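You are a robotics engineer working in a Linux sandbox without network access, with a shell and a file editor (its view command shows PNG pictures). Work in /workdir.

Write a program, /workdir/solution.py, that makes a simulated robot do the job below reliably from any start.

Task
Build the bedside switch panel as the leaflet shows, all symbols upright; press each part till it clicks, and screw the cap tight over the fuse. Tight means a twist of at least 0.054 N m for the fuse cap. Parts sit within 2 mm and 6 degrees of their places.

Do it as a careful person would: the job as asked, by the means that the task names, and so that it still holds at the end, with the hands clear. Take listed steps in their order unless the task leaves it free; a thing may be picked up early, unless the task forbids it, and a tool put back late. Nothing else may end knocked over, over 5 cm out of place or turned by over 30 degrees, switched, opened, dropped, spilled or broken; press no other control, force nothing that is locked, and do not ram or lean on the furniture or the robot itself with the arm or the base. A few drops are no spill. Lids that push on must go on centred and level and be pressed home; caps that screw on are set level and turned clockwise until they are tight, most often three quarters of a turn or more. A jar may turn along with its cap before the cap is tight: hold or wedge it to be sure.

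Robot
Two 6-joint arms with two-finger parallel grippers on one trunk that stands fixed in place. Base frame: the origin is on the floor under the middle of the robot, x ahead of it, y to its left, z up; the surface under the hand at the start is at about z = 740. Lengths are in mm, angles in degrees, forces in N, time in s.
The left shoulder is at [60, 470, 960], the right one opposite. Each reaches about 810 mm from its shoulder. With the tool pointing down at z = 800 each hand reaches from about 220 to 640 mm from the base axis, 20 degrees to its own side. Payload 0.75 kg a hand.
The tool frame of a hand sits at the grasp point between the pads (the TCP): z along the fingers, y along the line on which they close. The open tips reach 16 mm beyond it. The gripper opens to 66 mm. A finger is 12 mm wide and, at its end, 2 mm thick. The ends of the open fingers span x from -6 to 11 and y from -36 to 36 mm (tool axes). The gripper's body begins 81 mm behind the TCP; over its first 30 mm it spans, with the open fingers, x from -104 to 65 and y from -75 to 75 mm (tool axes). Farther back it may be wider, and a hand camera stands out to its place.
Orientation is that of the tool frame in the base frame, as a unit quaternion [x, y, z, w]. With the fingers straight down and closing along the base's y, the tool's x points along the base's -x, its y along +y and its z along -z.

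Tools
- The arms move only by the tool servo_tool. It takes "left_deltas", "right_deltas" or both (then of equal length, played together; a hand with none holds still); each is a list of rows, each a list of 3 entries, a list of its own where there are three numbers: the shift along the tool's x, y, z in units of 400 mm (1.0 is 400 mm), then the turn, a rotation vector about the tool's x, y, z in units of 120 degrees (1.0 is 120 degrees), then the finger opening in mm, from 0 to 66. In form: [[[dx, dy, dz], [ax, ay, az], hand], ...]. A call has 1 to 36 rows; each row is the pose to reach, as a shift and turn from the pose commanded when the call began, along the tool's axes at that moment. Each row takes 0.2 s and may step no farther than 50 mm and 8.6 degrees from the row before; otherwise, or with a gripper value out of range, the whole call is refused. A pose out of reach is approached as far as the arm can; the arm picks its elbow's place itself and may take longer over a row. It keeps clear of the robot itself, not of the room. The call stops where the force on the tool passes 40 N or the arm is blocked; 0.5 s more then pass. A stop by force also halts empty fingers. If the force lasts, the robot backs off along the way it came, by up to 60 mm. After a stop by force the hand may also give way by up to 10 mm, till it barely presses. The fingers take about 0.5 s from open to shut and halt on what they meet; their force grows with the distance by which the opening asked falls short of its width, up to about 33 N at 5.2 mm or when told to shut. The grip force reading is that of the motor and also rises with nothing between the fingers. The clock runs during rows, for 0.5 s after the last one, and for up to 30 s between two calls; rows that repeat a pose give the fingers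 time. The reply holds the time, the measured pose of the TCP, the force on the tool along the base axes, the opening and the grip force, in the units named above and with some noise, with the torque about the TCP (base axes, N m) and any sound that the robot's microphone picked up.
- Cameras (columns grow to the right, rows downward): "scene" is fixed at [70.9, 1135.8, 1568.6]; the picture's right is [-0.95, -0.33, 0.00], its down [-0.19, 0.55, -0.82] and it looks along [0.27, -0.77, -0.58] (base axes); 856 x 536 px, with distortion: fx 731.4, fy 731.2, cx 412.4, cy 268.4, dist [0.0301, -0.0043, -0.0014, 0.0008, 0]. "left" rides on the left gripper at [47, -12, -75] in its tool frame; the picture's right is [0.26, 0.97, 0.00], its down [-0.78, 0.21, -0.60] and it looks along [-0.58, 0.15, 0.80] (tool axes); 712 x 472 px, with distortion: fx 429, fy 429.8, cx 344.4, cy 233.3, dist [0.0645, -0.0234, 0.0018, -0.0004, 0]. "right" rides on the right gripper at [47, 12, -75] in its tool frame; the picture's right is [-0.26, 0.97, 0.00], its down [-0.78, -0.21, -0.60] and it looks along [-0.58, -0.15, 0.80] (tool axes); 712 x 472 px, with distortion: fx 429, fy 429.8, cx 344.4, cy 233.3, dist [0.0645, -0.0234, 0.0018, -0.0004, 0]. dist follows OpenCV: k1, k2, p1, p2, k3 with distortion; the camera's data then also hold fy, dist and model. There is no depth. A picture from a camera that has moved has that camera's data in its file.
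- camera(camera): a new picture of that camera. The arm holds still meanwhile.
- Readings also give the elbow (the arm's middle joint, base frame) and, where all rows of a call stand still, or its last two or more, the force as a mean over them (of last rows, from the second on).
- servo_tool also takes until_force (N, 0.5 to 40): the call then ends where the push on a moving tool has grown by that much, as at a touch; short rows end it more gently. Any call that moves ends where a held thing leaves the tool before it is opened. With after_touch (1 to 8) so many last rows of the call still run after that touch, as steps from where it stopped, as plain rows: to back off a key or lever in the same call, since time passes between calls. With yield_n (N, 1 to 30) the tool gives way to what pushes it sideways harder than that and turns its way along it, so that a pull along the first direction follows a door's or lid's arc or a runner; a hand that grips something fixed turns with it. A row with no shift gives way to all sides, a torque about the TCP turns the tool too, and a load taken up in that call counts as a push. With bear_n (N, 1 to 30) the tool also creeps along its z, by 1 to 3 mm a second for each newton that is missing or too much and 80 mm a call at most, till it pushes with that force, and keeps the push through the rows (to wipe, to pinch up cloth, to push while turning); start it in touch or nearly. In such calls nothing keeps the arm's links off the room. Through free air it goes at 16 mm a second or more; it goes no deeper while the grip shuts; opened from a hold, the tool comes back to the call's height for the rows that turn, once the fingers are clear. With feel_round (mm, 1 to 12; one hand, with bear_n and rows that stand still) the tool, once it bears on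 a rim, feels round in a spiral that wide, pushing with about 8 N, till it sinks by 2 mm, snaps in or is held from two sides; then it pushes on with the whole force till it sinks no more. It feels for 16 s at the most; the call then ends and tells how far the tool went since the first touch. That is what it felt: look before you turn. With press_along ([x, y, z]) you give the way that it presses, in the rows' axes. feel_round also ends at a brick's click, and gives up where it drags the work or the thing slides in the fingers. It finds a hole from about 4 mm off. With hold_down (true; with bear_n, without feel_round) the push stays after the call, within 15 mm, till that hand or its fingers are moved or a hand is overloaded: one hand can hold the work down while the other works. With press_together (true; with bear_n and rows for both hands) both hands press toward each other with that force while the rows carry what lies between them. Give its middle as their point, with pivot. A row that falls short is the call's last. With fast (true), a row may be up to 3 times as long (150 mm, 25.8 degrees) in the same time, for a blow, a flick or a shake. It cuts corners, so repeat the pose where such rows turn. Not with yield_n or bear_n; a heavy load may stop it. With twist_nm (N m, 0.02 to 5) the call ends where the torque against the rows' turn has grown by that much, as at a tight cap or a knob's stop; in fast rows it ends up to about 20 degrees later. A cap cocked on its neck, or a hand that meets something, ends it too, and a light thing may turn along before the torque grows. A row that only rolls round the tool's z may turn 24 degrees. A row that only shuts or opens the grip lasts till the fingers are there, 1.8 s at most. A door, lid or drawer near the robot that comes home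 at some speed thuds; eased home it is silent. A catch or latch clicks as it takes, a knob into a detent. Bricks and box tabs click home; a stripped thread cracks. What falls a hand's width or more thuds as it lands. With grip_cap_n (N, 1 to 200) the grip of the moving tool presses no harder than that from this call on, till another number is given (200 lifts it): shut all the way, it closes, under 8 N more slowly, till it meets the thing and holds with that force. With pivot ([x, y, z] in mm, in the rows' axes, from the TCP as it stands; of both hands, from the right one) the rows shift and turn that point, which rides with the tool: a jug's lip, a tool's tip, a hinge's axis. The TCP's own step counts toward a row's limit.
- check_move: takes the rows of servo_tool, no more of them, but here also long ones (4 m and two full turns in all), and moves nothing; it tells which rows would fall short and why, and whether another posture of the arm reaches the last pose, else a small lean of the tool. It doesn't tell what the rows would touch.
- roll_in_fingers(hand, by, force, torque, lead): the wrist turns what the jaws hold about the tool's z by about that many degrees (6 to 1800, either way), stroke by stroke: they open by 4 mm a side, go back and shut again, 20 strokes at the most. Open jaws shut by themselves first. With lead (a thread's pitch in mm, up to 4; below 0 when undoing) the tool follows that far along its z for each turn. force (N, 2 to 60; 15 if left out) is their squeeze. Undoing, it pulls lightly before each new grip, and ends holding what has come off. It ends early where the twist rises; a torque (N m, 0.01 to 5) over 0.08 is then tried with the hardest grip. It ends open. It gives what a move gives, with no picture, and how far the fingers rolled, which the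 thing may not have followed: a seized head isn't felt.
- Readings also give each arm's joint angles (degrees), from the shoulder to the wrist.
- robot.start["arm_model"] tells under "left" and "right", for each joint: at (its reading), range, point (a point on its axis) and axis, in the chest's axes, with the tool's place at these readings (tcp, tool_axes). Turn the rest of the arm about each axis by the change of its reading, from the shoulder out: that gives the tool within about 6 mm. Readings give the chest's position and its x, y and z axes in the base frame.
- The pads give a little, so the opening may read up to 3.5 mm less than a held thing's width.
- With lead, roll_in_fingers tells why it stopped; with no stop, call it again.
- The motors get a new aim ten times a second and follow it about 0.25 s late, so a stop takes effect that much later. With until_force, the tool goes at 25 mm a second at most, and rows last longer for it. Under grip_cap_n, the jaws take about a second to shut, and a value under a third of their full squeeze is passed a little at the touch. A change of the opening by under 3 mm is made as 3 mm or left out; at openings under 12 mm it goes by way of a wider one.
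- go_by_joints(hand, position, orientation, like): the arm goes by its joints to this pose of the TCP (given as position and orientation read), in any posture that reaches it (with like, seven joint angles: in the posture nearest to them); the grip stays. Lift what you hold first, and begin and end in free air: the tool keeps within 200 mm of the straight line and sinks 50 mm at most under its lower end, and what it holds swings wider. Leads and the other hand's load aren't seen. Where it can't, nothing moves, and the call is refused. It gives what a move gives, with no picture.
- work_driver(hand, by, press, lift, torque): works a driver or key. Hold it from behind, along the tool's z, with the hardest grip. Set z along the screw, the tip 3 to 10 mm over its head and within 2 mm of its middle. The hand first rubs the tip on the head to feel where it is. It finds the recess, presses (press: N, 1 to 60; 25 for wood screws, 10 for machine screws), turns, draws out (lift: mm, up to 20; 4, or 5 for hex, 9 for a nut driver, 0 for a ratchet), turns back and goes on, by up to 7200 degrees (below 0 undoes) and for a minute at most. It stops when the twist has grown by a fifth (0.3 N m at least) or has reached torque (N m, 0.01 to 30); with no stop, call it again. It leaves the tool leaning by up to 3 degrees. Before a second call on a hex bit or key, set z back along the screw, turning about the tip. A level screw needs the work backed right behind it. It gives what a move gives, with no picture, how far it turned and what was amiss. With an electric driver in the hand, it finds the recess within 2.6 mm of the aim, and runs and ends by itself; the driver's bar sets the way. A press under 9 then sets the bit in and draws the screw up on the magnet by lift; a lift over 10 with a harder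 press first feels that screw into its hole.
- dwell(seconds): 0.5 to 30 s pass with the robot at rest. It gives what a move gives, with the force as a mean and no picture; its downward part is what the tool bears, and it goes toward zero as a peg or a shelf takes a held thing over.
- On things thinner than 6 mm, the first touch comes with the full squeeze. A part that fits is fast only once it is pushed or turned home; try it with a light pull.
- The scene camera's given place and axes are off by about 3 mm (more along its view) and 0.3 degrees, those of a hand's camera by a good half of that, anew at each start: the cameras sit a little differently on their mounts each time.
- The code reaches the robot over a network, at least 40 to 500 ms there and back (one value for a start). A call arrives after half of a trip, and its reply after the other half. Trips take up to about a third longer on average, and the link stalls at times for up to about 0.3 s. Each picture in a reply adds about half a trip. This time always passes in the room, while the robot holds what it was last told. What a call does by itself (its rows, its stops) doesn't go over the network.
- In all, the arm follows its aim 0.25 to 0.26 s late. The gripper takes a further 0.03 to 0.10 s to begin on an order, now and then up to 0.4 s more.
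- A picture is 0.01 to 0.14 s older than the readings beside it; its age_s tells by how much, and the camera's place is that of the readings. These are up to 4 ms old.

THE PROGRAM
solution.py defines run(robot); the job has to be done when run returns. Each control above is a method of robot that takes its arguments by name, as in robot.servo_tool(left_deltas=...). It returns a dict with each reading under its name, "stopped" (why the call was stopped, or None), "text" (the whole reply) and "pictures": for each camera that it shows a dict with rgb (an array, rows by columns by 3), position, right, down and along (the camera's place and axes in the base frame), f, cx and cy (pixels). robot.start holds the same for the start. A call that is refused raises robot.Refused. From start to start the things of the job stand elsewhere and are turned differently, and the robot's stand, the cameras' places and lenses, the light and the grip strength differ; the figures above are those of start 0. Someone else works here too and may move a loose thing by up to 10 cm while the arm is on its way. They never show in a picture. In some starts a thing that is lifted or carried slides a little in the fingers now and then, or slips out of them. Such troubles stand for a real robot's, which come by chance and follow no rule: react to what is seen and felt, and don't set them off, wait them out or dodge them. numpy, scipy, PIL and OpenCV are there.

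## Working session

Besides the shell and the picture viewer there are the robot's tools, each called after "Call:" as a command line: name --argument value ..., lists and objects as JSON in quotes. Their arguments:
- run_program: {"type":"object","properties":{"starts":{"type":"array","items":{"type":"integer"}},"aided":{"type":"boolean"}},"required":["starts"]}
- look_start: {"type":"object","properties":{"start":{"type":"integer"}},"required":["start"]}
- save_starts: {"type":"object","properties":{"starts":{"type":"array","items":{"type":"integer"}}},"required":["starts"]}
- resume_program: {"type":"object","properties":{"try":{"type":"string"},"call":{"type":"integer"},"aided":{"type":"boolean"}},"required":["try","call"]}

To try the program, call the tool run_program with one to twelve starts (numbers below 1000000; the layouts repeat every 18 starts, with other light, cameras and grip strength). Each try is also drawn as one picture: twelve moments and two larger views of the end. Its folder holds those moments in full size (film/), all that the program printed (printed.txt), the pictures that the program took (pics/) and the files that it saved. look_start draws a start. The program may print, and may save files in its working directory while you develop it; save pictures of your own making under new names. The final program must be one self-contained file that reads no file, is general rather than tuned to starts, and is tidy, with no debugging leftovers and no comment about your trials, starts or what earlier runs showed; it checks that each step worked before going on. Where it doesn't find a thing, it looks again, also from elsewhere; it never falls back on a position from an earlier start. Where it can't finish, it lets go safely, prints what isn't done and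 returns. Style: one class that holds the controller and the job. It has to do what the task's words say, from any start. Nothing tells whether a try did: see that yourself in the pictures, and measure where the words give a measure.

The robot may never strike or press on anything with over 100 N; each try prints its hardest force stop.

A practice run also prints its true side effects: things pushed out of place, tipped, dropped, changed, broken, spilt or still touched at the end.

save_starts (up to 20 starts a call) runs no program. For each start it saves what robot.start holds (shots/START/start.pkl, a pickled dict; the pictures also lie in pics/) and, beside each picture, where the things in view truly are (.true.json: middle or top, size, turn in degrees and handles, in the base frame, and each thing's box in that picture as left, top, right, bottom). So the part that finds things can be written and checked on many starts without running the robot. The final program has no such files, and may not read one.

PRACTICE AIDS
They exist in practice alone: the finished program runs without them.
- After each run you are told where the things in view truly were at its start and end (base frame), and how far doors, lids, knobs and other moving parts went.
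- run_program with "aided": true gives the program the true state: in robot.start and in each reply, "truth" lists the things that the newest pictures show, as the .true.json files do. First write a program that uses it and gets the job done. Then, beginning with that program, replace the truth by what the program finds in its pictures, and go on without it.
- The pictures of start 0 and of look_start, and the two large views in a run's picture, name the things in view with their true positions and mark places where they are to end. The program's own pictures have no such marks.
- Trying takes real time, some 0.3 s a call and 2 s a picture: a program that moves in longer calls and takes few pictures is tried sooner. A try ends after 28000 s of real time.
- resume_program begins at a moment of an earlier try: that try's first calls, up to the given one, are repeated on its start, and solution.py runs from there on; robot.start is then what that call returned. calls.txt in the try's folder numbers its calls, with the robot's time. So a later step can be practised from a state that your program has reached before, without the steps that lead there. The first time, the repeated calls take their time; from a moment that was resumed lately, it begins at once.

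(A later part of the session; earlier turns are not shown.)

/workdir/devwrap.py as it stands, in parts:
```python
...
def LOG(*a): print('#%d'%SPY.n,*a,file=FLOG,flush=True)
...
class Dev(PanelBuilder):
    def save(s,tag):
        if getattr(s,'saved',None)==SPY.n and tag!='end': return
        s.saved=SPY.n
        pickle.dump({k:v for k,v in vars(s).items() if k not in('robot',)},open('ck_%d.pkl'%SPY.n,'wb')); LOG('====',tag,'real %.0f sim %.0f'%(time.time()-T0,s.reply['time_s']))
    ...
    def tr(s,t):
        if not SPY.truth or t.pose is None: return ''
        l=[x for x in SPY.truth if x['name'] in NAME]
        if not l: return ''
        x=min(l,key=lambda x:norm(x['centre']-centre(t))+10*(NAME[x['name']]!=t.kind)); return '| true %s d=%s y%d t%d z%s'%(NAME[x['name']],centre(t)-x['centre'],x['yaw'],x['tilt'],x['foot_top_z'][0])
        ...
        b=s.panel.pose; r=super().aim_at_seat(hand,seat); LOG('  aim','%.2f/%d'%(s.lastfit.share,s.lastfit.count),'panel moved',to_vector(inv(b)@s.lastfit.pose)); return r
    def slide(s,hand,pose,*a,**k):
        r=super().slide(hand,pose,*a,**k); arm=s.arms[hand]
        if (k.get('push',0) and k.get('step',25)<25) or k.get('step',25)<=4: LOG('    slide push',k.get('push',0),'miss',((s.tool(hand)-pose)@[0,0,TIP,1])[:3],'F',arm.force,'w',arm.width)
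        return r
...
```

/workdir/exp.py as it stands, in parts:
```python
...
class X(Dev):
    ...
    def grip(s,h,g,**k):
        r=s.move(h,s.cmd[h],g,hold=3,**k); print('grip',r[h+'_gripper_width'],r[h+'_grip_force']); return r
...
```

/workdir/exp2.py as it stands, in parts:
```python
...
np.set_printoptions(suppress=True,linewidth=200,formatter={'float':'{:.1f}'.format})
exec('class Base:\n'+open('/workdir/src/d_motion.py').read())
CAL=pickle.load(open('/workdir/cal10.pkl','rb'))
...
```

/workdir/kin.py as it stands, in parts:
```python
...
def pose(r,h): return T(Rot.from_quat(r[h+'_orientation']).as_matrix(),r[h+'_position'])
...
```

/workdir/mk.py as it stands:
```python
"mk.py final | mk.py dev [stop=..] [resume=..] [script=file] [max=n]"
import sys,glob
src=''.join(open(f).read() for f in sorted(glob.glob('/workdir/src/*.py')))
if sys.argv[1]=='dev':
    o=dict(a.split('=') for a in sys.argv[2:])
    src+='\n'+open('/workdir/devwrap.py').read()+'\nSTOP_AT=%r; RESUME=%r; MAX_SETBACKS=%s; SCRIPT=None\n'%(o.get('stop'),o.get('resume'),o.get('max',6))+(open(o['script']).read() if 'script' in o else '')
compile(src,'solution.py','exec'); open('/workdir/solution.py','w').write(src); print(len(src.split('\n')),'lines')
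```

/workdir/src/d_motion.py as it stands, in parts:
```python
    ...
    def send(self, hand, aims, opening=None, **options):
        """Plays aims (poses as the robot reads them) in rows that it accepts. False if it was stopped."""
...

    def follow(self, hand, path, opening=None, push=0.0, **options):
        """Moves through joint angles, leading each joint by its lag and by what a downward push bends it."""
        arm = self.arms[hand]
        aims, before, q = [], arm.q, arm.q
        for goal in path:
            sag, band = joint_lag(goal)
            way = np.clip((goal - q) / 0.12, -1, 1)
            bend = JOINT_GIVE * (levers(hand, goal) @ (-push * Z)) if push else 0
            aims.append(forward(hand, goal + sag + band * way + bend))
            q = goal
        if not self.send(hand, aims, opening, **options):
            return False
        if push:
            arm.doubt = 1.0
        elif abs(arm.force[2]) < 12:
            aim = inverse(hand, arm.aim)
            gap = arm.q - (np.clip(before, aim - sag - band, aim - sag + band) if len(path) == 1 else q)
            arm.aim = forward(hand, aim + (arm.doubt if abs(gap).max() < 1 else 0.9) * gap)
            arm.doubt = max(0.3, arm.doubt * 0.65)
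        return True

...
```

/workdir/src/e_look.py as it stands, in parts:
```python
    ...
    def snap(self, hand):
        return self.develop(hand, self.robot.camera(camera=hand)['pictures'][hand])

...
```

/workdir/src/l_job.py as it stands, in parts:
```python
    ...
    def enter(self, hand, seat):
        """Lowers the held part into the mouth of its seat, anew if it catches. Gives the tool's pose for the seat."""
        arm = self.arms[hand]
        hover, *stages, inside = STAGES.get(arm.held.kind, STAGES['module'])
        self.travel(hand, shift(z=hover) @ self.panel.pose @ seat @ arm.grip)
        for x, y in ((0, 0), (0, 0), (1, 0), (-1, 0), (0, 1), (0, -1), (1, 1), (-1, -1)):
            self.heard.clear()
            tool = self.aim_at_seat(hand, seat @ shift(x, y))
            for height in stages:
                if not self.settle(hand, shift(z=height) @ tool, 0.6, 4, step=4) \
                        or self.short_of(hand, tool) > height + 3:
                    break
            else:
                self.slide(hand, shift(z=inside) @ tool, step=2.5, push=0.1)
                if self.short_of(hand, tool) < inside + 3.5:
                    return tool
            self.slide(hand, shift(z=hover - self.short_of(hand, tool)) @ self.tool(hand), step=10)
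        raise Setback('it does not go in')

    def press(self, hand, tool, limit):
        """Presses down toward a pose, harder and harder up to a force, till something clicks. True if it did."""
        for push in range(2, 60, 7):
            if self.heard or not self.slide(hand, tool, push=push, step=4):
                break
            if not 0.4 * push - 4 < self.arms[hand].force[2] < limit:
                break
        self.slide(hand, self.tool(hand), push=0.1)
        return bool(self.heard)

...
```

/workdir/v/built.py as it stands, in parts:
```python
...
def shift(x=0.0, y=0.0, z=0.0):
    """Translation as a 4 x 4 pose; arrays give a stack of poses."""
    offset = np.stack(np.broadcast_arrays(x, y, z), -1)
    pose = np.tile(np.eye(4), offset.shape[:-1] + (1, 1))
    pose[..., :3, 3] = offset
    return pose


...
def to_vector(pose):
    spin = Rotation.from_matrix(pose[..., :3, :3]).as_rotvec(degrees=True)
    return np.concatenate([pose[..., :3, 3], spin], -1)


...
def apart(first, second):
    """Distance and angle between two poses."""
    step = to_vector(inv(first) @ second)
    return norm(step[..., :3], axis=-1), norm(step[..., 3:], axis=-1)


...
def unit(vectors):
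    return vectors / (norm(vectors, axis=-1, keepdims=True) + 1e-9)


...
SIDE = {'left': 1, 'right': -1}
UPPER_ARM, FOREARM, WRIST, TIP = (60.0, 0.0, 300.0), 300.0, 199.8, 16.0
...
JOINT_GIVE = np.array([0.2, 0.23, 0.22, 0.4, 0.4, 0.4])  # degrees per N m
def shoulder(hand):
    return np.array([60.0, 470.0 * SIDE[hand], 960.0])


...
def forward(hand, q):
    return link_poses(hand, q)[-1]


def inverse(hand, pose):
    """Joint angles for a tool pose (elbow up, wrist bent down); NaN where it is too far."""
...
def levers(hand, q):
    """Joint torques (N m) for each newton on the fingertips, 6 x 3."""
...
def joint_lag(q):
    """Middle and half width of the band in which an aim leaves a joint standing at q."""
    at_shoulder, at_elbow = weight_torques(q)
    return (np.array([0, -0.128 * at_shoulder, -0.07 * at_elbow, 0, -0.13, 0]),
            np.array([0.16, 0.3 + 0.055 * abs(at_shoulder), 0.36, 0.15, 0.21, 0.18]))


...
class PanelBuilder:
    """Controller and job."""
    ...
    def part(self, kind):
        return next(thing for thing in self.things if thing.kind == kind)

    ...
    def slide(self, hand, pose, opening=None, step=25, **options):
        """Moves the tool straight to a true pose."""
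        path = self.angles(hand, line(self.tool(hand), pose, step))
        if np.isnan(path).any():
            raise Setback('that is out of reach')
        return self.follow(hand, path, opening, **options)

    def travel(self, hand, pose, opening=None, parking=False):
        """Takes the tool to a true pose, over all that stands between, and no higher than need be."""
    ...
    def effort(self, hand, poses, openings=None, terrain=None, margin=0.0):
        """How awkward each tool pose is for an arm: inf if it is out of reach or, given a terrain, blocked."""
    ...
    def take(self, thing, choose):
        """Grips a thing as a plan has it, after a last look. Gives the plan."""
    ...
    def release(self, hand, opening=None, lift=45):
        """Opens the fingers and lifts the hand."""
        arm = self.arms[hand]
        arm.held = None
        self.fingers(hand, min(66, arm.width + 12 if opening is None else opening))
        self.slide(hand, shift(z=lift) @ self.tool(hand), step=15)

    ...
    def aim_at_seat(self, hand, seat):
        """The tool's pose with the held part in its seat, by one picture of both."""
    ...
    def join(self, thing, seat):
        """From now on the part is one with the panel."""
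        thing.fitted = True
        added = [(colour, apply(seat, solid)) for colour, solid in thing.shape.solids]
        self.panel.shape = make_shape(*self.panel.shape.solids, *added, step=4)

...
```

View /workdir/v/m.png

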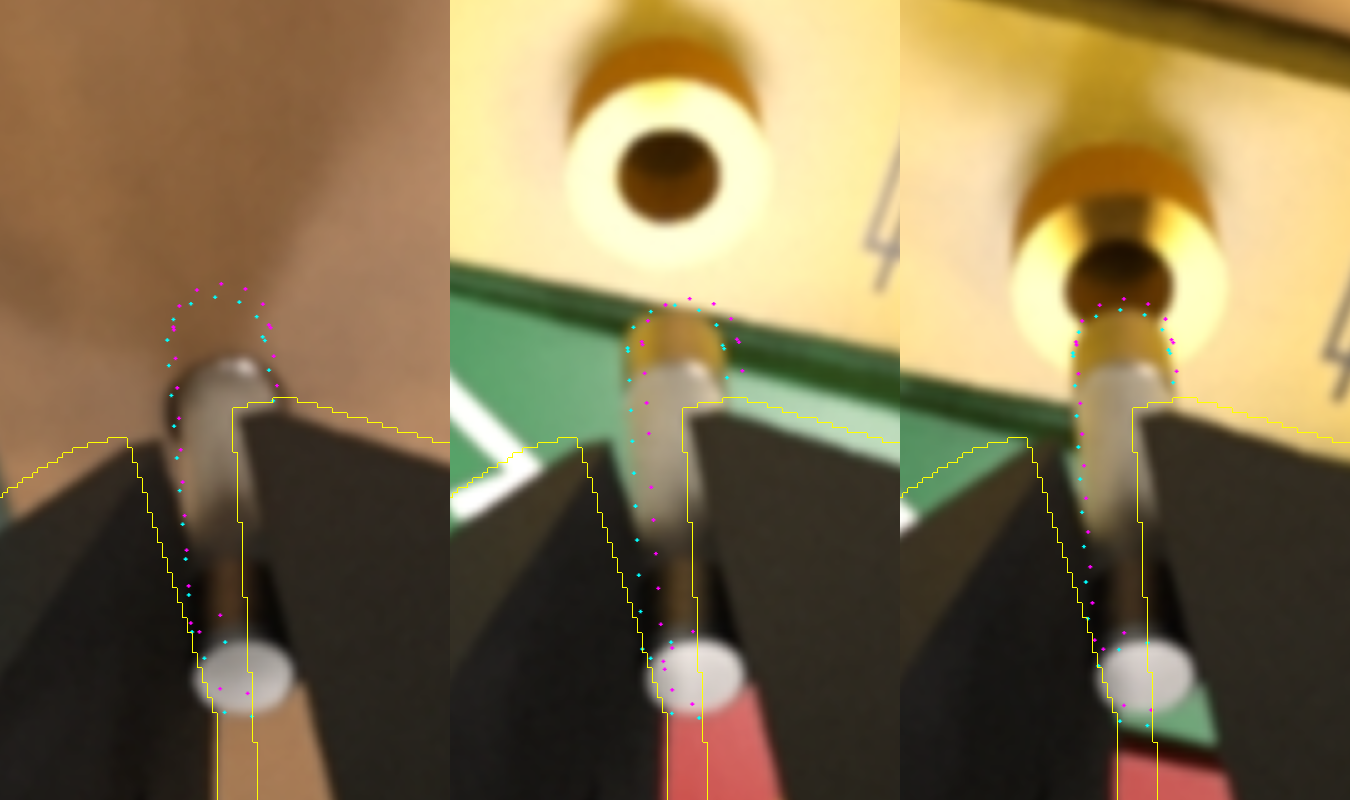

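```bash
cd /workdir; cat > s1.py <<'EOF'
def SCRIPT(J):
    t=J.part('fuse'); R=J.panel.pose[:3,:3]; J.heard.clear(); hand='right'; arm=J.arms[hand]
    seats = J.seats(t, np.eye(4)); poses = J.panel.pose @ seats @ arm.grip
    seat = seats[np.argmin(apart(poses,J.tool(hand))[1])]
    def rel(): return R.T@((J.tool(hand)-tool)@[0,0,TIP,1])[:3]
    S=lambda *a,**k: PanelBuilder.slide(J,hand,*a,**k)
    for off in [(0,0)]*4+[(1,0),(-1,0),(0,1),(0,-1),(1.5,0),(-1.5,0),(0,1.5),(0,-1.5)]:
        tool=PanelBuilder.aim_at_seat(J,hand,seat); goal=shift(*(R@[*off,0]))@tool
        for k in range(5):
            S(shift(z=20.5)@goal,step=4)
            if norm((rel()-[*off,20.5])*[1,1,.4])<.5: break
        a=rel()
        S(shift(z=11)@goal,step=2.5,push=.1); b=rel(); F=R.T@arm.force
        g=arm.grip; PanelBuilder.aim_at_seat(J,hand,seat); arm.grip=g
        LOG(off,k,'before',a,'after',b,'F',F,'IN' if b[2]<15 else 'miss','seen',to_vector(inv(J.lastfit.pose@t.seat)@t.pose)[:5],J.tr(t)[-30:])
        S(shift(z=27-b[2])@J.tool(hand),step=4)
EOF
python3 mk.py dev resume=026_start0/ck_780.pkl script=s1.py
```

```text
1580 lines
```

Call:
resume_program --try "026_start0" --call 780 --aided true

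```text
start 0: the program ran to its end; ended at 1675 s after 93 calls; force stops 0; side effects: sp link is still touched; picture: runs/027_start0/film.png
truly, at the start (base frame, mm): switch panel base middle [566.0, 102.0, 766.0], turned -100.0 degrees; fuse middle [440.0, -208.0, 756.0], turned -90.0 degrees; grid frame middle [620.0, 347.0, 745.0], turned 82.0 degrees; light switch middle [448.0, 296.0, 751.0], turned 116.0 degrees; light switch middle [478.0, -90.0, 751.0], turned -23.0 degrees; lamp switch middle [363.0, 426.0, 751.0], turned -50.0 degrees; cooling switch middle [443.0, 369.0, 751.0], turned -157.0 degrees; fan regulator middle [380.0, -105.0, 761.0], turned -169.0 degrees; socket module middle [401.0, 129.0, 755.0], turned -27.0 degrees; charger module middle [412.0, -307.0, 751.0], turned 31.0 degrees; privacy switch middle [437.0, 455.0, 751.0], turned 90.0 degrees; housekeeping switch middle [373.0, 18.0, 751.0], turned 93.0 degrees; fuse holder middle [321.0, 174.0, 751.0], turned -169.0 degrees; fuse cap middle [300.0, -131.0, 749.0], turned -77.0 degrees; cover plate middle [613.0, -189.0, 745.0], turned 89.0 degrees; regulator knob middle [486.0, -315.0, 747.0], turned 172.0 degrees
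truly, at the end (base frame, mm): switch panel base middle [390.0, 12.0, 766.0], turned -102.0 degrees; fuse middle [343.0, -37.0, 834.0], turned -51.0 degrees; grid frame middle [390.0, 12.0, 793.0], turned -102.0 degrees; light switch middle [431.0, 38.0, 795.0], turned -102.0 degrees; light switch middle [436.0, 60.0, 795.0], turned -102.0 degrees; lamp switch middle [427.0, 16.0, 795.0], turned -101.0 degrees; cooling switch middle [422.0, -6.0, 795.0], turned -101.0 degrees; fan regulator middle [415.0, -39.0, 798.0], turned -101.0 degrees; socket module middle [365.0, 63.0, 793.0], turned -102.0 degrees; charger module middle [358.0, 30.0, 793.0], turned -102.0 degrees; privacy switch middle [353.0, 8.0, 795.0], turned -101.0 degrees; housekeeping switch middle [349.0, -14.0, 795.0], turned -102.0 degrees; fuse holder middle [344.0, -36.0, 795.0], turned -102.0 degrees; fuse cap middle [300.0, -131.0, 749.0], turned -77.0 degrees; cover plate middle [390.0, 12.0, 799.0], turned 78.0 degrees; fuse block middle [397.0, -208.0, 745.0], turned -90.0 degrees
```

```bash
cd /workdir; grep -v "  hold" runs/027_start0/log.txt | cut -c1-200; grep "  hold" runs/027_start0/log.txt | cut -c1-130 | head -12
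```

```text
#786 (0, 0) 2 before [-0.0 -0.0 21.0] after [0.5 0.3 11.7] F [-1.4 1.2 3.0] IN seen [0.6 0.2 11.7 0.2 -0.0] [-4.4 -0.7 1.6] y-49 t2 z806.0
#795 (0, 0) 4 before [0.2 -0.3 19.7] after [0.0 0.2 11.3] F [-1.6 0.6 2.6] IN seen [-0.6 -0.7 11.8 -0.3 3.6] [-4.7 -1.0 1.7] y-50 t1 z806.0
#803 (0, 0) 3 before [-0.3 -0.4 20.5] after [-1.9 0.7 18.6] F [2.6 -1.5 12.4] miss seen [-1.3 0.8 18.6 -0.6 0.5] [-4.2 -0.9 0.2] y-51 t1 z813.0
#812 (0, 0) 4 before [0.6 -1.1 19.4] after [-1.3 0.4 11.5] F [0.1 -1.1 3.5] IN seen [-1.0 -0.5 11.4 -0.1 2.6] [-4.6 -0.4 0.4] y-51 t1 z806.0
#821 (1, 0) 4 before [0.8 0.0 21.6] after [-0.2 -0.2 12.4] F [-2.7 1.4 3.9] IN seen [-0.3 -0.8 12.5 0.1 2.0] =[-4.0 0.0 0.5] y-52 t2 z807.0
#827 (-1, 0) 1 before [-1.1 -0.1 19.4] after [-3.6 1.0 18.2] F [1.7 -0.4 11.3] miss seen [-3.4 1.2 18.4 -0.6 -0.2] [-3.4 -0.8 0.2] y-52 t1 z813.0
#832 (0, 1) 0 before [0.1 1.4 20.4] after [-1.1 2.6 18.1] F [-0.3 0.6 10.4] miss seen [-1.5 2.6 17.7 0.4 0.1] -3.6 -0.3 -0.2] y-51 t1 z813.0
#840 (0, -1) 3 before [0.0 -1.2 20.7] after [-0.1 0.1 10.9] F [-0.4 0.9 1.8] IN seen [-0.3 0.2 11.2 0.0 -0.1] [-4.5 -0.0 1.0] y-51 t1 z805.0
#849 (1.5, 0) 4 before [1.4 -0.4 21.4] after [0.0 0.4 13.2] F [-0.9 0.5 2.2] IN seen [-0.0 0.4 13.2 0.4 -0.0] [-4.1 -0.3 1.1] y-51 t1 z808.0
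#857 (-1.5, 0) 3 before [-1.3 -0.1 20.4] after [-2.2 0.6 17.7] F [6.1 -2.1 10.6] miss seen [-1.0 0.1 17.4 -1.6 -0.7] [-4.1 -0.8 0.3] y-51 t2 z813.0
#863 (0, 1.5) 1 before [0.2 1.7 21.5] after [-2.1 2.9 18.0] F [6.6 -2.5 10.1] miss seen [-2.1 3.3 18.0 0.7 -0.1] -4.2 -0.8 -0.1] y-51 t0 z813.0
#872 (0, -1.5) 4 before [0.2 -2.0 21.1] after [-0.3 -0.7 10.8] F [-1.7 1.1 2.0] IN seen [-5.2 -2.4 12.0 10.6 25.5] -4.0 -0.9 -0.3] y-51 t1 z806.0
#873 ==== end real 127 sim 1675
#781   hold fuse w 3.7 0.87/21 [0.0 -0.4 0.1 -1.4 0.9 0.4] | true fuse d=[-4.6 -1.0 0.8] y-48 t1 z818.0
#786   hold fuse w 3.7 0.33/28 [0.0 -0.0 0.0 -0.0 -0.0 0.0] | true fuse d=[-4.4 -0.7 1.6] y-49 t2 z806.0
#788   hold fuse w 3.5 0.77/21 [0.9 0.5 0.4 0.3 -0.3 -0.6] | true fuse d=[-4.6 -0.7 0.1] y-49 t2 z822.0
#795   hold fuse w 3.5 0.68/21 [-0.8 0.2 0.5 1.0 2.9 -0.5] | true fuse d=[-4.7 -1.0 1.7] y-50 t1 z806.0
#797   hold fuse w 3.5 0.89/21 [0.3 0.2 0.2 0.1 -0.5 -0.4] | true fuse d=[-4.3 -0.7 1.1] y-50 t1 z821.0
#803   hold fuse w 3.8 0.76/21 [-0.5 0.4 -0.3 1.0 -0.1 -0.4] | true fuse d=[-4.2 -0.9 0.2] y-51 t1 z813.0
#805   hold fuse w 3.8 0.83/22 [0.3 0.1 0.0 0.1 0.1 -0.3] | true fuse d=[-4.8 0.1 -0.1] y-51 t1 z823.0
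#812   hold fuse w 3.8 0.61/24 [-1.1 -0.4 -0.1 0.7 2.0 -0.4] | true fuse d=[-4.6 -0.4 0.4] y-51 t1 z806.0
#814   hold fuse w 3.8 0.76/22 [-0.6 -0.1 -0.0 -0.3 0.5 -0.4] | true fuse d=[-4.8 -0.3 0.1] y-51 t1 z821.0
#821   hold fuse w 3.8 0.62/22 [-0.5 0.0 0.0 0.7 1.5 -0.4] | true fuse d=[-4.0 0.0 0.5] y-52 t2 z807.0
#823   hold fuse w 3.8 0.77/24 [-0.2 -0.2 -0.1 -0.4 -0.6 -0.2] | true fuse d=[-4.3 -1.0 0.9] y-52 t1 z823.0
#827   hold fuse w 3.8 0.71/21 [0.3 0.5 0.0 0.6 -0.9 -0.4] | true fuse d=[-3.4 -0.8 0.2] y-52 t1 z813.0
```

```bash
cd /workdir; python3 - <<'EOF'
s=open('src/d_motion.py').read()
a=s.index('    def follow('); b=s.index('    def slide(')
s=s[:a]+'''    def follow(self, hand, path, opening=None, push=None, **options):
        """Moves through joint angles, leading each joint by its lag and by what it takes to push with some force."""
        arm = self.arms[hand]
        aims, before, q = [], arm.q, arm.q
        for goal, force in zip(path, np.broadcast_to(0 if push is None else push, (len(path), 3))):
            sag, band = joint_lag(goal)
            way = np.clip((goal - q) / 0.12, -1, 1)
            aims.append(forward(hand, goal + sag + band * way + JOINT_GIVE * (levers(hand, goal) @ force)))
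            q = goal
        if not self.send(hand, aims, opening, **options):
            return False
        if push is not None:
            arm.doubt = 1.0
        elif abs(arm.force[2]) < 12:
            aim = inverse(hand, arm.aim)
            gap = arm.q - (np.clip(before, aim - sag - band, aim - sag + band) if len(path) == 1 else q)
            arm.aim = forward(hand, aim + (arm.doubt if abs(gap).max() < 1 else 0.9) * gap)
            arm.doubt = max(0.3, arm.doubt * 0.65)
        return True

    def wiggle(self, hand, pose, down, across):
        """Pushes down at a pose while a sideways force goes round twice and dies away."""
        angles, sizes = np.arange(16) * np.pi / 4, across * np.interp(range(16), (0, 2, 10, 15), (0, 1, 1, 0))
        forces = np.c_[sizes * np.cos(angles), sizes * np.sin(angles), np.full(16, -down)]
        return self.follow(hand, [self.angles(hand, pose)] * 16, push=forces)

'''+s[b:]
open('src/d_motion.py','w').write(s)
s=open('src/l_job.py').read()
s=s.replace("step=2.5, push=0.1)","step=2.5, push=0)").replace("self.slide(hand, tool, push=push, step=4)","self.slide(hand, tool, push=-push * Z, step=4)").replace("self.slide(hand, self.tool(hand), push=0.1)","self.slide(hand, self.tool(hand), push=0)")
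open('src/l_job.py','w').write(s)
s=open('devwrap.py').read()
s=s.replace("if (k.get('push',0) and k.get('step',25)<25) or k.get('step',25)<=4: LOG('    slide push',k.get('push',0),","if k.get('step',25)<=4: LOG('    slide push',norm(k.get('push',0)),")
open('devwrap.py','w').write(s)
EOF
cat > s1.py <<'EOF'
def SCRIPT(J):
    hand=[h for h in SIDE if J.arms[h].held][0]; arm=J.arms[hand]; t=arm.held
    R=J.panel.pose[:3,:3]; J.heard.clear(); touch={'fuse':18,'holder':21.5}[t.kind]; k=1 if t.kind=='fuse' else 1.6
    seats = J.seats(t, np.eye(4)); poses = J.panel.pose @ seats @ arm.grip
    seat = seats[np.argmin(apart(poses,J.tool(hand))[1])]
    def rel(): return R.T@((J.tool(hand)-tool)@[0,0,TIP,1])[:3]
    S=lambda *a,**k: PanelBuilder.slide(J,hand,*a,**k)
    for off in k*np.array([(0,0)]*3+[(1,0),(-1,0),(0,1),(0,-1),(1,1),(-1,1),(1,-1),(-1,-1)]):
        S(shift(z=touch+(6 if k==1 else 22)-(J.tool(hand)-J.panel.pose@seat@arm.grip)[2,3])@J.tool(hand),step=5)
        tool=PanelBuilder.aim_at_seat(J,hand,seat); goal=shift(*(R@[*off,0]))@tool
        for n in range(3):
            S(shift(z=touch+3)@goal,step=4)
            if norm((rel()-[*off,touch+3])*[1,1,.4])<.6: break
        out=[rel()]
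        S(shift(z=touch-4)@goal,step=2.5,push=0); out.append(rel())
        for f in (4,6,8,10):
            if rel()[2]<touch-3: break
            J.wiggle(hand,shift(z=touch-1)@goal,6,f); out+=[f,rel(),'%.0f'%arm.force[2]]
        LOG(off,'IN' if rel()[2]<touch-3 else 'MISS',*out)
EOF
python3 mk.py dev resume=021_start0/ck_692.pkl script=s1.py
```

```text
1588 lines
```

Call:
resume_program --try "021_start0" --call 692 --aided true

```text
start 0: the program ran to its end; ended at 1561 s after 89 calls; force stops 0; side effects: sp fuse is still touched; picture: runs/028_start0/film.png
truly, at the start (base frame, mm): switch panel base middle [566.0, 102.0, 766.0], turned -100.0 degrees; fuse middle [440.0, -208.0, 756.0], turned -90.0 degrees; grid frame middle [620.0, 347.0, 745.0], turned 82.0 degrees; light switch middle [448.0, 296.0, 751.0], turned 116.0 degrees; light switch middle [478.0, -90.0, 751.0], turned -23.0 degrees; lamp switch middle [363.0, 426.0, 751.0], turned -50.0 degrees; cooling switch middle [443.0, 369.0, 751.0], turned -157.0 degrees; fan regulator middle [380.0, -105.0, 761.0], turned -169.0 degrees; socket module middle [401.0, 129.0, 755.0], turned -27.0 degrees; charger module middle [412.0, -307.0, 751.0], turned 31.0 degrees; privacy switch middle [437.0, 455.0, 751.0], turned 90.0 degrees; housekeeping switch middle [373.0, 18.0, 751.0], turned 93.0 degrees; fuse holder middle [321.0, 174.0, 751.0], turned -169.0 degrees; fuse cap middle [300.0, -131.0, 749.0], turned -77.0 degrees; cover plate middle [613.0, -189.0, 745.0], turned 89.0 degrees; regulator knob middle [486.0, -315.0, 747.0], turned 172.0 degrees
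truly, at the end (base frame, mm): switch panel base middle [378.0, 32.0, 766.0], turned -108.0 degrees; grid frame middle [378.0, 32.0, 793.0], turned -108.0 degrees; light switch middle [422.0, 54.0, 795.0], turned -108.0 degrees; light switch middle [429.0, 75.0, 795.0], turned -108.0 degrees; lamp switch middle [415.0, 32.0, 795.0], turned -107.0 degrees; cooling switch middle [408.0, 11.0, 795.0], turned -107.0 degrees; fan regulator middle [398.0, -21.0, 798.0], turned -107.0 degrees; socket module middle [359.0, 86.0, 793.0], turned -108.0 degrees; charger module middle [348.0, 54.0, 793.0], turned -108.0 degrees; privacy switch middle [342.0, 32.0, 795.0], turned -107.0 degrees; housekeeping switch middle [335.0, 11.0, 795.0], turned -108.0 degrees; fuse holder middle [328.0, -11.0, 809.0], turned -107.0 degrees; fuse cap middle [300.0, -131.0, 749.0], turned -77.0 degrees; cover plate middle [613.0, -189.0, 745.0], turned 89.0 degrees; fuse block middle [396.0, -208.0, 745.0], turned -90.0 degrees; vane middle [377.0, -482.0, 778.0], turned -90.0 degrees
```

```bash
cd /workdir; grep -v "  hold" runs/028_start0/log.txt | cut -c1-220; python3 mk.py dev resume=026_start0/ck_780.pkl script=s1.py
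```

```text
#701 [0.0 0.0] IN [0.1 0.6 24.6] [-0.3 2.2 22.3] 4 [-0.3 1.8 22.4] 6 6 [-0.8 -0.6 19.5] 2 8 [-1.4 -1.9 15.6] 0
#708 [0.0 0.0] IN [-0.6 -0.2 23.4] [0.1 1.3 22.7] 4 [-1.5 -1.4 18.4] 0
#715 [0.0 0.0] IN [0.3 -0.2 24.7] [-0.5 -0.1 20.9] 4 [-1.8 -1.6 16.5] 1
#725 [1.6 0.0] MISS [1.3 -1.3 23.6] [3.2 1.7 23.4] 4 [2.4 1.2 23.7] 5 6 [2.4 0.9 23.7] 8 8 [3.1 0.7 23.3] 6 10 [0.6 1.5 22.7] 8
#733 [-1.6 0.0] IN [-0.8 -0.7 23.8] [-0.7 0.5 21.6] 4 [-2.0 -1.7 19.1] 1 6 [-2.7 -2.5 18.1] 1
#743 [0.0 1.6] MISS [0.2 2.1 26.3] [1.0 2.6 22.6] 4 [0.4 3.3 22.5] 6 6 [-1.4 4.2 22.6] 8 8 [-2.1 4.0 22.8] 4 10 [-2.1 5.6 22.6] 5
#750 [0.0 -1.6] IN [-0.6 -1.7 24.4] [-0.3 -0.0 22.1] 4 [-2.4 -2.7 17.3] 1
#758 [1.6 1.6] IN [0.8 1.2 25.0] [2.0 2.3 23.1] 4 [1.5 2.1 23.2] 7 6 [-0.5 0.1 17.8] 1
#767 [-1.6 1.6] IN [-2.2 0.2 25.2] [-0.8 3.1 22.6] 4 [-1.5 2.0 22.7] 6 6 [-1.6 0.2 20.5] 2 8 [-3.2 -0.9 17.3] 2
#774 [1.6 -1.6] IN [0.2 -1.5 24.2] [0.1 1.0 21.6] 4 [-1.5 -1.7 16.7] 0
#781 [-1.6 -1.6] IN [-1.4 -2.7 24.9] [-1.0 -0.4 18.7] 4 [-3.0 -3.5 16.8] 0
#781 ==== end real 176 sim 1560
1588 lines
```

Call:
resume_program --try "026_start0" --call 780 --aided true

```text
start 0: the program ran to its end; ended at 1756 s after 93 calls; force stops 0; side effects: sp link is still touched; picture: runs/029_start0/film.png
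truly, at the start (base frame, mm): switch panel base middle [566.0, 102.0, 766.0], turned -100.0 degrees; fuse middle [440.0, -208.0, 756.0], turned -90.0 degrees; grid frame middle [620.0, 347.0, 745.0], turned 82.0 degrees; light switch middle [448.0, 296.0, 751.0], turned 116.0 degrees; light switch middle [478.0, -90.0, 751.0], turned -23.0 degrees; lamp switch middle [363.0, 426.0, 751.0], turned -50.0 degrees; cooling switch middle [443.0, 369.0, 751.0], turned -157.0 degrees; fan regulator middle [380.0, -105.0, 761.0], turned -169.0 degrees; socket module middle [401.0, 129.0, 755.0], turned -27.0 degrees; charger module middle [412.0, -307.0, 751.0], turned 31.0 degrees; privacy switch middle [437.0, 455.0, 751.0], turned 90.0 degrees; housekeeping switch middle [373.0, 18.0, 751.0], turned 93.0 degrees; fuse holder middle [321.0, 174.0, 751.0], turned -169.0 degrees; fuse cap middle [300.0, -131.0, 749.0], turned -77.0 degrees; cover plate middle [613.0, -189.0, 745.0], turned 89.0 degrees; regulator knob middle [486.0, -315.0, 747.0], turned 172.0 degrees
truly, at the end (base frame, mm): switch panel base middle [390.0, 7.0, 766.0], turned -101.0 degrees; fuse middle [337.0, -44.0, 821.0], turned -50.0 degrees; grid frame middle [390.0, 7.0, 793.0], turned -101.0 degrees; light switch middle [430.0, 34.0, 795.0], turned -100.0 degrees; light switch middle [434.0, 56.0, 795.0], turned -101.0 degrees; lamp switch middle [426.0, 12.0, 795.0], turned -100.0 degrees; cooling switch middle [422.0, -10.0, 795.0], turned -100.0 degrees; fan regulator middle [416.0, -43.0, 798.0], turned -100.0 degrees; socket module middle [363.0, 58.0, 793.0], turned -101.0 degrees; charger module middle [357.0, 25.0, 793.0], turned -101.0 degrees; privacy switch middle [353.0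, 3.0, 795.0], turned -100.0 degrees; housekeeping switch middle [349.0, -19.0, 795.0], turned -101.0 degrees; fuse holder middle [345.0, -41.0, 795.0], turned -101.0 degrees; fuse cap middle [300.0, -131.0, 749.0], turned -77.0 degrees; cover plate middle [390.0, 7.0, 799.0], turned 80.0 degrees; fuse block middle [397.0, -208.0, 745.0], turned -90.0 degrees
```

```bash
cd /workdir; grep -v "  hold" runs/029_start0/log.txt | cut -c1-220; grep "  hold" runs/029_start0/log.txt | cut -c1-130 | tail -4
```

```text
#788 [0 0] IN [-0.1 0.4 20.9] [-1.6 1.5 18.2] 4 [0.3 -0.5 16.1] -0 6 [0.5 -0.3 15.5] 2 8 [1.7 -0.3 14.2] 1
#794 [0 0] IN [-0.5 0.6 21.1] [-0.1 0.5 14.4]
#802 [0 0] IN [-0.3 -0.2 21.6] [-1.8 1.1 18.1] 4 [0.5 -0.2 15.9] 1 6 [0.9 -0.0 15.5] 3 8 [1.3 -0.3 14.6] 0
#808 [1 0] IN [1.0 -0.1 21.0] [-0.2 -0.1 14.4]
#818 [-1  0] MISS [-2.5 1.3 22.3] [-2.8 1.7 18.0] 4 [-1.6 0.9 18.1] 5 6 [-1.9 1.0 18.1] 4 8 [-2.7 -2.6 18.1] 7 10 [-3.1 -5.0 18.0] 7
#827 [0 1] IN [-0.6 1.3 20.5] [-0.2 1.9 17.9] 4 [1.3 0.8 18.0] 6 6 [0.4 -0.4 16.5] 1 8 [1.6 -0.7 14.3] 2
#837 [ 0 -1] IN [-1.7 -0.6 22.6] [-2.4 -0.0 18.3] 4 [0.5 -0.8 17.7] 3 6 [0.9 -1.1 16.3] 1 8 [2.5 -1.0 15.2] 0 10 [2.9 -0.8 14.7] 2
#847 [1 1] MISS [1.3 0.8 21.2] [-0.3 2.2 19.1] 4 [-0.3 2.3 19.2] 6 6 [0.3 0.9 19.1] 4 8 [-0.4 -0.7 19.2] 9 10 [0.3 -6.9 15.6] 1
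#857 [-1  1] IN [-0.5 0.9 20.7] [-1.5 1.7 18.4] 4 [-1.5 1.7 18.5] 5 6 [-1.8 -0.1 18.6] 5 8 [-2.2 -2.3 18.6] 5 10 [-0.7 -6.7 14.0] 2
#863 [ 1 -1] IN [1.4 -1.9 20.8] [-0.5 -0.5 14.1]
#873 [-1 -1] IN [-1.4 -1.0 21.2] [-2.0 -0.6 18.4] 4 [-0.5 -1.5 18.2] 5 6 [-1.2 -3.1 18.1] 6 8 [-3.1 -5.4 18.2] 6 10 [2.4 -4.4 13.3] -0
#873 ==== end real 186 sim 1756
#839   hold fuse w 3.8 0.82/21 [0.6 0.3 0.4 0.5 -0.3 -0.3] | true fuse d=[-4.1 -0.5 0.9] y-51 t2 z821.0
#849   hold fuse w 3.8 0.80/22 [-0.6 -0.3 -0.1 -0.4 0.5 -0.3] | true fuse d=[-4.5 -0.4 0.1] y-51 t2 z818.0
#859   hold fuse w 3.8 0.83/24 [0.5 0.1 0.3 0.7 -0.6 -0.5] | true fuse d=[-4.2 -0.5 0.0] y-50 t3 z817.0
#865   hold fuse w 3.8 0.78/22 [0.2 0.2 -0.1 0.4 -0.5 -0.4] | true fuse d=[-4.5 -0.6 0.4] y-50 t0 z818.0
```

```bash
cd /workdir; python3 - <<'EOF'
s=open('src/d_motion.py').read()
s=s.replace("aims, before, q = [], arm.q, arm.q","aims, before, q, way = [], arm.q, arm.q, 0")
s=s.replace("way = np.clip((goal - q) / 0.12, -1, 1)","way = np.clip(way + (goal - q) / 0.12, -1, 1)")
open('src/d_motion.py','w').write(s)
EOF
cat > s1.py <<'EOF'
def SCRIPT(J):
    hand=[h for h in SIDE if J.arms[h].held][0]; arm=J.arms[hand]; t=arm.held
    R=J.panel.pose[:3,:3]; J.heard.clear(); touch={'fuse':18,'holder':21.5}[t.kind]; k=1 if t.kind=='fuse' else 1.6
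    seats = J.seats(t, np.eye(4)); poses = J.panel.pose @ seats @ arm.grip
    seat = seats[np.argmin(apart(poses,J.tool(hand))[1])]
    inward=unit((shoulder(hand)-J.tool(hand)[:3,3])*[1,1,0]); R=np.c_[-inward,np.cross(Z,-inward),Z]
    def rel(): return R.T@((J.tool(hand)-tool)@[0,0,TIP,1])[:3]
    S=lambda *a,**k: PanelBuilder.slide(J,hand,*a,**k)
    for i in range(24):
        step,bias=[(1,0),(1,1),(2.5,1)][i%3]
        S(shift(z=touch+(6 if k==1 else 22)-(J.tool(hand)-J.panel.pose@seat@arm.grip)[2,3])@J.tool(hand),step=5)
        tool=PanelBuilder.aim_at_seat(J,hand,seat); goal=shift(*inward*bias)@tool
        for n in range(3):
            S(shift(z=touch+3)@goal,step=4)
            if norm((rel()-[-bias,0,touch+3])*[1,1,.4])<.6: break
        out=[rel()]
        S(shift(z=touch-4)@goal,step=step,push=0); out.append(rel())
        LOG(step,bias,n,'IN' if rel()[2]<touch-1.5 else 'MISS',*out,'%.0f'%arm.force[2])
EOF
python3 mk.py dev resume=021_start0/ck_692.pkl script=s1.py
```

```text
1587 lines
```

Call:
resume_program --try "021_start0" --call 692 --aided true

```text
start 0: the program ran to its end; ended at 1590 s after 139 calls; force stops 0; side effects: sp fuse is still touched; picture: runs/030_start0/film.png
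truly, at the start (base frame, mm): switch panel base middle [566.0, 102.0, 766.0], turned -100.0 degrees; fuse middle [440.0, -208.0, 756.0], turned -90.0 degrees; grid frame middle [620.0, 347.0, 745.0], turned 82.0 degrees; light switch middle [448.0, 296.0, 751.0], turned 116.0 degrees; light switch middle [478.0, -90.0, 751.0], turned -23.0 degrees; lamp switch middle [363.0, 426.0, 751.0], turned -50.0 degrees; cooling switch middle [443.0, 369.0, 751.0], turned -157.0 degrees; fan regulator middle [380.0, -105.0, 761.0], turned -169.0 degrees; socket module middle [401.0, 129.0, 755.0], turned -27.0 degrees; charger module middle [412.0, -307.0, 751.0], turned 31.0 degrees; privacy switch middle [437.0, 455.0, 751.0], turned 90.0 degrees; housekeeping switch middle [373.0, 18.0, 751.0], turned 93.0 degrees; fuse holder middle [321.0, 174.0, 751.0], turned -169.0 degrees; fuse cap middle [300.0, -131.0, 749.0], turned -77.0 degrees; cover plate middle [613.0, -189.0, 745.0], turned 89.0 degrees; regulator knob middle [486.0, -315.0, 747.0], turned 172.0 degrees
truly, at the end (base frame, mm): switch panel base middle [386.0, 21.0, 766.0], turned -105.0 degrees; grid frame middle [386.0, 21.0, 793.0], turned -105.0 degrees; light switch middle [428.0, 45.0, 795.0], turned -105.0 degrees; light switch middle [434.0, 67.0, 795.0], turned -105.0 degrees; lamp switch middle [423.0, 23.0, 795.0], turned -104.0 degrees; cooling switch middle [417.0, 1.0, 795.0], turned -104.0 degrees; fan regulator middle [408.0, -31.0, 798.0], turned -104.0 degrees; socket module middle [363.0, 73.0, 793.0], turned -105.0 degrees; charger module middle [355.0, 41.0, 793.0], turned -105.0 degrees; privacy switch middle [349.0, 19.0, 795.0], turned -104.0 degrees; housekeeping switch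 middle [343.0, -3.0, 795.0], turned -105.0 degrees; fuse holder middle [337.0, -25.0, 811.0], turned -105.0 degrees; fuse cap middle [300.0, -131.0, 749.0], turned -77.0 degrees; cover plate middle [613.0, -189.0, 745.0], turned 89.0 degrees; fuse block middle [396.0, -208.0, 745.0], turned -90.0 degrees; vane middle [377.0, -482.0, 778.0], turned -90.0 degrees
```

```bash
cd /workdir; grep -v "  hold" runs/030_start0/log.txt | cut -d' ' -f2- | sort -s -k1,2 ; python3 mk.py dev resume=026_start0/ck_780.pkl script=s1.py
```

```text
1 0 2 IN [-2.4 0.4 21.2] [-1.2 -0.1 16.5] 2
1 0 2 MISS [-0.6 -0.2 24.8] [0.6 0.6 21.3] 10
1 0 2 MISS [-0.1 0.4 25.2] [0.9 0.6 22.3] 8
1 0 1 MISS [0.0 0.0 23.2] [1.4 0.4 23.0] 9
1 0 2 MISS [0.3 -0.4 26.2] [0.9 1.0 22.3] 6
1 0 2 MISS [-0.1 0.2 24.8] [1.0 1.0 22.1] 10
1 0 2 MISS [0.0 0.5 24.8] [1.1 0.5 22.6] 7
1 0 2 IN [0.3 -0.2 25.5] [-0.3 0.4 16.6] 2
1 1 2 MISS [-2.1 -0.8 23.4] [-0.8 -0.1 21.6] 5
1 1 2 IN [-1.5 -0.3 23.8] [-1.1 0.5 17.0] 2
1 1 2 IN [0.1 -0.0 26.7] [-0.9 0.1 19.1] 3
1 1 2 IN [-1.8 -0.8 25.2] [-1.2 0.0 16.7] 3
1 1 2 IN [-2.1 -0.3 24.0] [-1.3 0.2 17.1] 2
1 1 1 IN [-0.5 -0.3 24.7] [-0.9 0.2 19.2] 4
1 1 2 MISS [-0.1 0.4 24.5] [0.6 0.4 22.1] 6
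1 1 1 IN [-1.1 -0.1 24.4] [-1.5 0.4 15.9] 1
2.5 1 2 IN [-1.7 -0.2 24.2] [-0.7 0.7 17.7] 2
2.5 1 2 MISS [-1.3 -1.2 24.4] [-0.4 0.4 20.6] 10
2.5 1 2 MISS [-2.0 -0.9 23.7] [-0.2 0.3 21.7] 9
2.5 1 1 IN [-0.6 0.3 24.7] [-1.1 0.4 17.5] 3
2.5 1 2 IN [-0.6 -0.7 25.5] [-1.4 0.2 16.2] 1
2.5 1 2 IN [-1.3 -0.6 25.0] [-1.0 0.0 18.0] 3
2.5 1 1 MISS [-1.2 -0.2 23.5] [0.2 0.6 21.0] 6
2.5 1 2 IN [-0.9 -0.6 24.7] [-0.8 0.4 17.4] 3
==== end real 191 sim 1590
1587 lines
```

Call:
resume_program --try "026_start0" --call 780 --aided true

```text
start 0: the program ran to its end; ended at 1734 s after 131 calls; force stops 0; side effects: sp link is still touched; picture: runs/031_start0/film.png
truly, at the start (base frame, mm): switch panel base middle [566.0, 102.0, 766.0], turned -100.0 degrees; fuse middle [440.0, -208.0, 756.0], turned -90.0 degrees; grid frame middle [620.0, 347.0, 745.0], turned 82.0 degrees; light switch middle [448.0, 296.0, 751.0], turned 116.0 degrees; light switch middle [478.0, -90.0, 751.0], turned -23.0 degrees; lamp switch middle [363.0, 426.0, 751.0], turned -50.0 degrees; cooling switch middle [443.0, 369.0, 751.0], turned -157.0 degrees; fan regulator middle [380.0, -105.0, 761.0], turned -169.0 degrees; socket module middle [401.0, 129.0, 755.0], turned -27.0 degrees; charger module middle [412.0, -307.0, 751.0], turned 31.0 degrees; privacy switch middle [437.0, 455.0, 751.0], turned 90.0 degrees; housekeeping switch middle [373.0, 18.0, 751.0], turned 93.0 degrees; fuse holder middle [321.0, 174.0, 751.0], turned -169.0 degrees; fuse cap middle [300.0, -131.0, 749.0], turned -77.0 degrees; cover plate middle [613.0, -189.0, 745.0], turned 89.0 degrees; regulator knob middle [486.0, -315.0, 747.0], turned 172.0 degrees
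truly, at the end (base frame, mm): switch panel base middle [390.0, 11.0, 766.0], turned -102.0 degrees; fuse middle [344.0, -37.0, 820.0], turned -49.0 degrees; grid frame middle [390.0, 11.0, 793.0], turned -102.0 degrees; light switch middle [431.0, 37.0, 795.0], turned -101.0 degrees; light switch middle [435.0, 59.0, 795.0], turned -102.0 degrees; lamp switch middle [426.0, 15.0, 795.0], turned -101.0 degrees; cooling switch middle [422.0, -7.0, 795.0], turned -101.0 degrees; fan regulator middle [415.0, -40.0, 798.0], turned -101.0 degrees; socket module middle [364.0, 62.0, 793.0], turned -102.0 degrees; charger module middle [358.0, 29.0, 793.0], turned -102.0 degrees; privacy switch middle [353.0, 7.0, 795.0], turned -101.0 degrees; housekeeping switch middle [349.0, -15.0, 795.0], turned -102.0 degrees; fuse holder middle [344.0, -37.0, 795.0], turned -102.0 degrees; fuse cap middle [300.0, -131.0, 749.0], turned -77.0 degrees; cover plate middle [390.0, 11.0, 799.0], turned 79.0 degrees; fuse block middle [397.0, -208.0, 745.0], turned -90.0 degrees
```

```bash
cd /workdir; grep -v "  hold" runs/031_start0/log.txt | cut -d' ' -f2- | sort -s -k1,2
```

```text
1 0 2 IN [0.7 -0.4 21.5] [0.3 -0.2 15.4] 2
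1 0 1 MISS [0.4 0.0 20.5] [1.1 -0.4 17.7] 8
1 0 2 IN [0.5 0.6 20.6] [0.2 -0.2 14.7] 3
1 0 2 IN [-1.3 0.5 20.2] [0.4 0.1 14.4] 3
1 0 1 IN [-0.3 0.1 20.7] [-0.6 0.1 13.0] 3
1 0 2 MISS [0.9 -0.5 21.4] [3.2 -0.9 18.7] 11
1 0 2 MISS [0.9 1.1 22.2] [0.9 -0.1 16.8] 3
1 0 2 MISS [0.2 0.1 20.6] [1.3 0.1 18.8] 13
1 1 0 IN [-1.0 -0.2 22.3] [0.3 -0.3 14.6] 1
1 1 2 IN [-0.4 0.4 20.5] [-0.2 -0.3 13.2] 2
1 1 0 IN [-0.8 -0.5 21.2] [0.1 0.6 15.0] 4
1 1 2 IN [-0.5 -0.6 21.2] [-0.5 0.3 15.1] 1
1 1 1 IN [-1.2 -0.2 20.0] [-0.5 -0.2 15.5] 3
1 1 1 IN [-1.2 0.1 20.9] [-0.8 0.0 14.6] 4
1 1 0 IN [-1.4 -0.2 20.6] [-0.6 0.2 15.0] 4
1 1 1 IN [-1.5 -0.1 21.3] [-0.5 -0.3 14.9] 2
2.5 1 2 IN [-2.0 1.0 19.9] [-0.5 -0.2 14.9] 4
2.5 1 2 IN [-0.6 0.3 20.2] [-0.4 -0.2 14.1] 4
2.5 1 2 IN [-1.3 0.5 21.5] [-0.6 0.2 14.5] 2
2.5 1 2 IN [-1.2 0.7 21.3] [-0.8 -0.3 15.3] 2
2.5 1 0 IN [-0.5 -0.1 20.8] [-0.8 0.1 13.9] 2
2.5 1 2 MISS [-2.0 1.0 20.9] [-0.5 0.8 19.2] 8
2.5 1 2 IN [-1.3 -0.6 20.6] [-0.8 0.1 13.4] 2
2.5 1 2 IN [-2.2 0.1 19.3] [-0.3 -0.2 14.5] 2
==== end real 155 sim 1733
```

```bash
cd /workdir; ls runs/031_start0/*.pkl; cat > s1.py <<'EOF'
def SCRIPT(J):
    hand='right'; arm=J.arms[hand]; t=arm.held
    R=J.panel.pose[:3,:3]; J.heard.clear()
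    seats = J.seats(t, np.eye(4)); poses = J.panel.pose @ seats @ arm.grip
    seat = seats[np.argmin(apart(poses,J.tool(hand))[1])]
    def rel(): return R.T@((J.tool(hand)-tool)@[0,0,TIP,1])[:3]
    S=lambda *a,**k: PanelBuilder.slide(J,hand,*a,**k)
    tool=J.panel.pose@seat@arm.grip
    for h in (10,7,4,2):
        S(shift(z=h)@tool,step=1.5); LOG(h,rel(),arm.force)
    J.snap(hand); LOG(J.tr(t))
    J.release(hand,12); t.pose=J.panel.pose@seat; J.snap(hand); LOG(J.tr(t))
    J.join(t,t.seat); J.save('fuse in')
    t=J.part('cap')
    plan=J.take(t,lambda:J.plan(t)); hand=plan.hand; arm=J.arms[hand]
    LOG('grip',to_vector(arm.grip),arm.grip@[0,0,TIP,1])
    seats = J.seats(t, np.eye(4)); poses = J.panel.pose @ seats @ arm.grip
    seat = seats[np.nanargmin(J.effort(hand, poses) + abs(J.angles(hand, poses) - arm.q).sum(-1) / 1000)]
    J.travel(hand,shift(z=24)@J.panel.pose@seat@arm.grip)
    tool=J.aim_at_seat(hand,seat); LOG('seen',to_vector(inv(J.lastfit.pose@seat)@t.pose))
EOF
python3 mk.py dev resume=031_start0/ck_911.pkl script=s1.py
```

```text
runs/031_start0/ck_911.pkl
1589 lines
```

Call:
resume_program --try "031_start0" --call 911 --aided true

```text
start 0: the program ran to its end; ended at 1746 s after 8 calls; force stops 0; side effects: none; picture: runs/032_start0/film.png
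truly, at the start (base frame, mm): switch panel base middle [566.0, 102.0, 766.0], turned -100.0 degrees; fuse middle [440.0, -208.0, 756.0], turned -90.0 degrees; grid frame middle [620.0, 347.0, 745.0], turned 82.0 degrees; light switch middle [448.0, 296.0, 751.0], turned 116.0 degrees; light switch middle [478.0, -90.0, 751.0], turned -23.0 degrees; lamp switch middle [363.0, 426.0, 751.0], turned -50.0 degrees; cooling switch middle [443.0, 369.0, 751.0], turned -157.0 degrees; fan regulator middle [380.0, -105.0, 761.0], turned -169.0 degrees; socket module middle [401.0, 129.0, 755.0], turned -27.0 degrees; charger module middle [412.0, -307.0, 751.0], turned 31.0 degrees; privacy switch middle [437.0, 455.0, 751.0], turned 90.0 degrees; housekeeping switch middle [373.0, 18.0, 751.0], turned 93.0 degrees; fuse holder middle [321.0, 174.0, 751.0], turned -169.0 degrees; fuse cap middle [300.0, -131.0, 749.0], turned -77.0 degrees; cover plate middle [613.0, -189.0, 745.0], turned 89.0 degrees; regulator knob middle [486.0, -315.0, 747.0], turned 172.0 degrees
truly, at the end (base frame, mm): switch panel base middle [390.0, 11.0, 766.0], turned -102.0 degrees; fuse middle [344.0, -36.0, 811.0], turned -49.0 degrees; grid frame middle [390.0, 11.0, 793.0], turned -102.0 degrees; light switch middle [431.0, 37.0, 795.0], turned -101.0 degrees; light switch middle [435.0, 59.0, 795.0], turned -102.0 degrees; lamp switch middle [426.0, 15.0, 795.0], turned -101.0 degrees; cooling switch middle [422.0, -7.0, 795.0], turned -101.0 degrees; fan regulator middle [415.0, -40.0, 798.0], turned -101.0 degrees; socket module middle [364.0, 62.0, 793.0], turned -102.0 degrees; charger module middle [358.0, 29.0, 793.0], turned -102.0 degrees; privacy switch middle [353.0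, 7.0, 795.0], turned -101.0 degrees; housekeeping switch middle [349.0, -15.0, 795.0], turned -102.0 degrees; fuse holder middle [344.0, -37.0, 795.0], turned -102.0 degrees; fuse cap middle [300.0, -131.0, 749.0], turned -77.0 degrees; cover plate middle [390.0, 11.0, 799.0], turned 79.0 degrees; fuse block middle [397.0, -208.0, 745.0], turned -90.0 degrees
CRASH
```

```bash
cd /workdir; cat runs/032_start0/log.txt | cut -c1-200; ls runs/032_start0/d/*.png
```

```text
#912 10 [-0.4 0.3 11.2] [0.4 -1.3 3.8]
#913 7 [0.6 -0.2 5.5] [-2.7 -4.9 1.3]
#914 4 [-0.6 -0.0 5.0] [-0.7 -1.2 6.8]
#915 2 [-0.7 0.2 4.9] [-0.8 -2.5 13.7]
#916 | true fuse d=[-4.4 -2.5 20.9] y-49 t1 z798.0
#919 | true fuse d=[-3.9 -1.7 -3.9] y-49 t0 z798.0
#919 ==== fuse in real 11 sim 1745
#919 CRASH Traceback (most recent call last):
  File "solution.py", line 1562, in run
    if SCRIPT: SCRIPT(J)
               ~~~~~~^^^
  File "solution.py", line 1583, in SCRIPT
    plan=J.take(t,lambda:J.plan(t)); hand=plan.hand; arm=J.arms[hand]
  File "solution.py", line 1550, in take
    s.save('take '+t.kind); return super().take(t,choose)
                                   ~~~~~~~~~~~~^^^^^^^^^^
  File "solution.py", line 1187, in take
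    plan = choose()
  File "solution.py", line 1583, in <lambda>
    plan=J.take(t,lambda:J.plan(t)); hand=plan.hand; arm=J.arms[hand]
                         ~~~~~~^^^
  File "solution.py", line 1534, in plan
    t0=time.time(); p=super().plan(t,aside); LOG('  plan',t.kind,p.hand,'lean %.0f'%np.degrees(np.arccos(np.clip(-(t.pose@p.grip)[2,2],-1,1))),'q',s.angles(p.hand,t.pose@p.grip).round(),'->',tp(p.spot
                      ~~~~~~~~~~~~^^^^^^^^^
  File "solution.py", line 1100, in plan
    raise Setback('there is no way to take it')
<run_path>.Setback: there is no way to take it

#919 ==== end real 16 sim 1745
runs/032_start0/d/0916.png
runs/032_start0/d/0919.png
```

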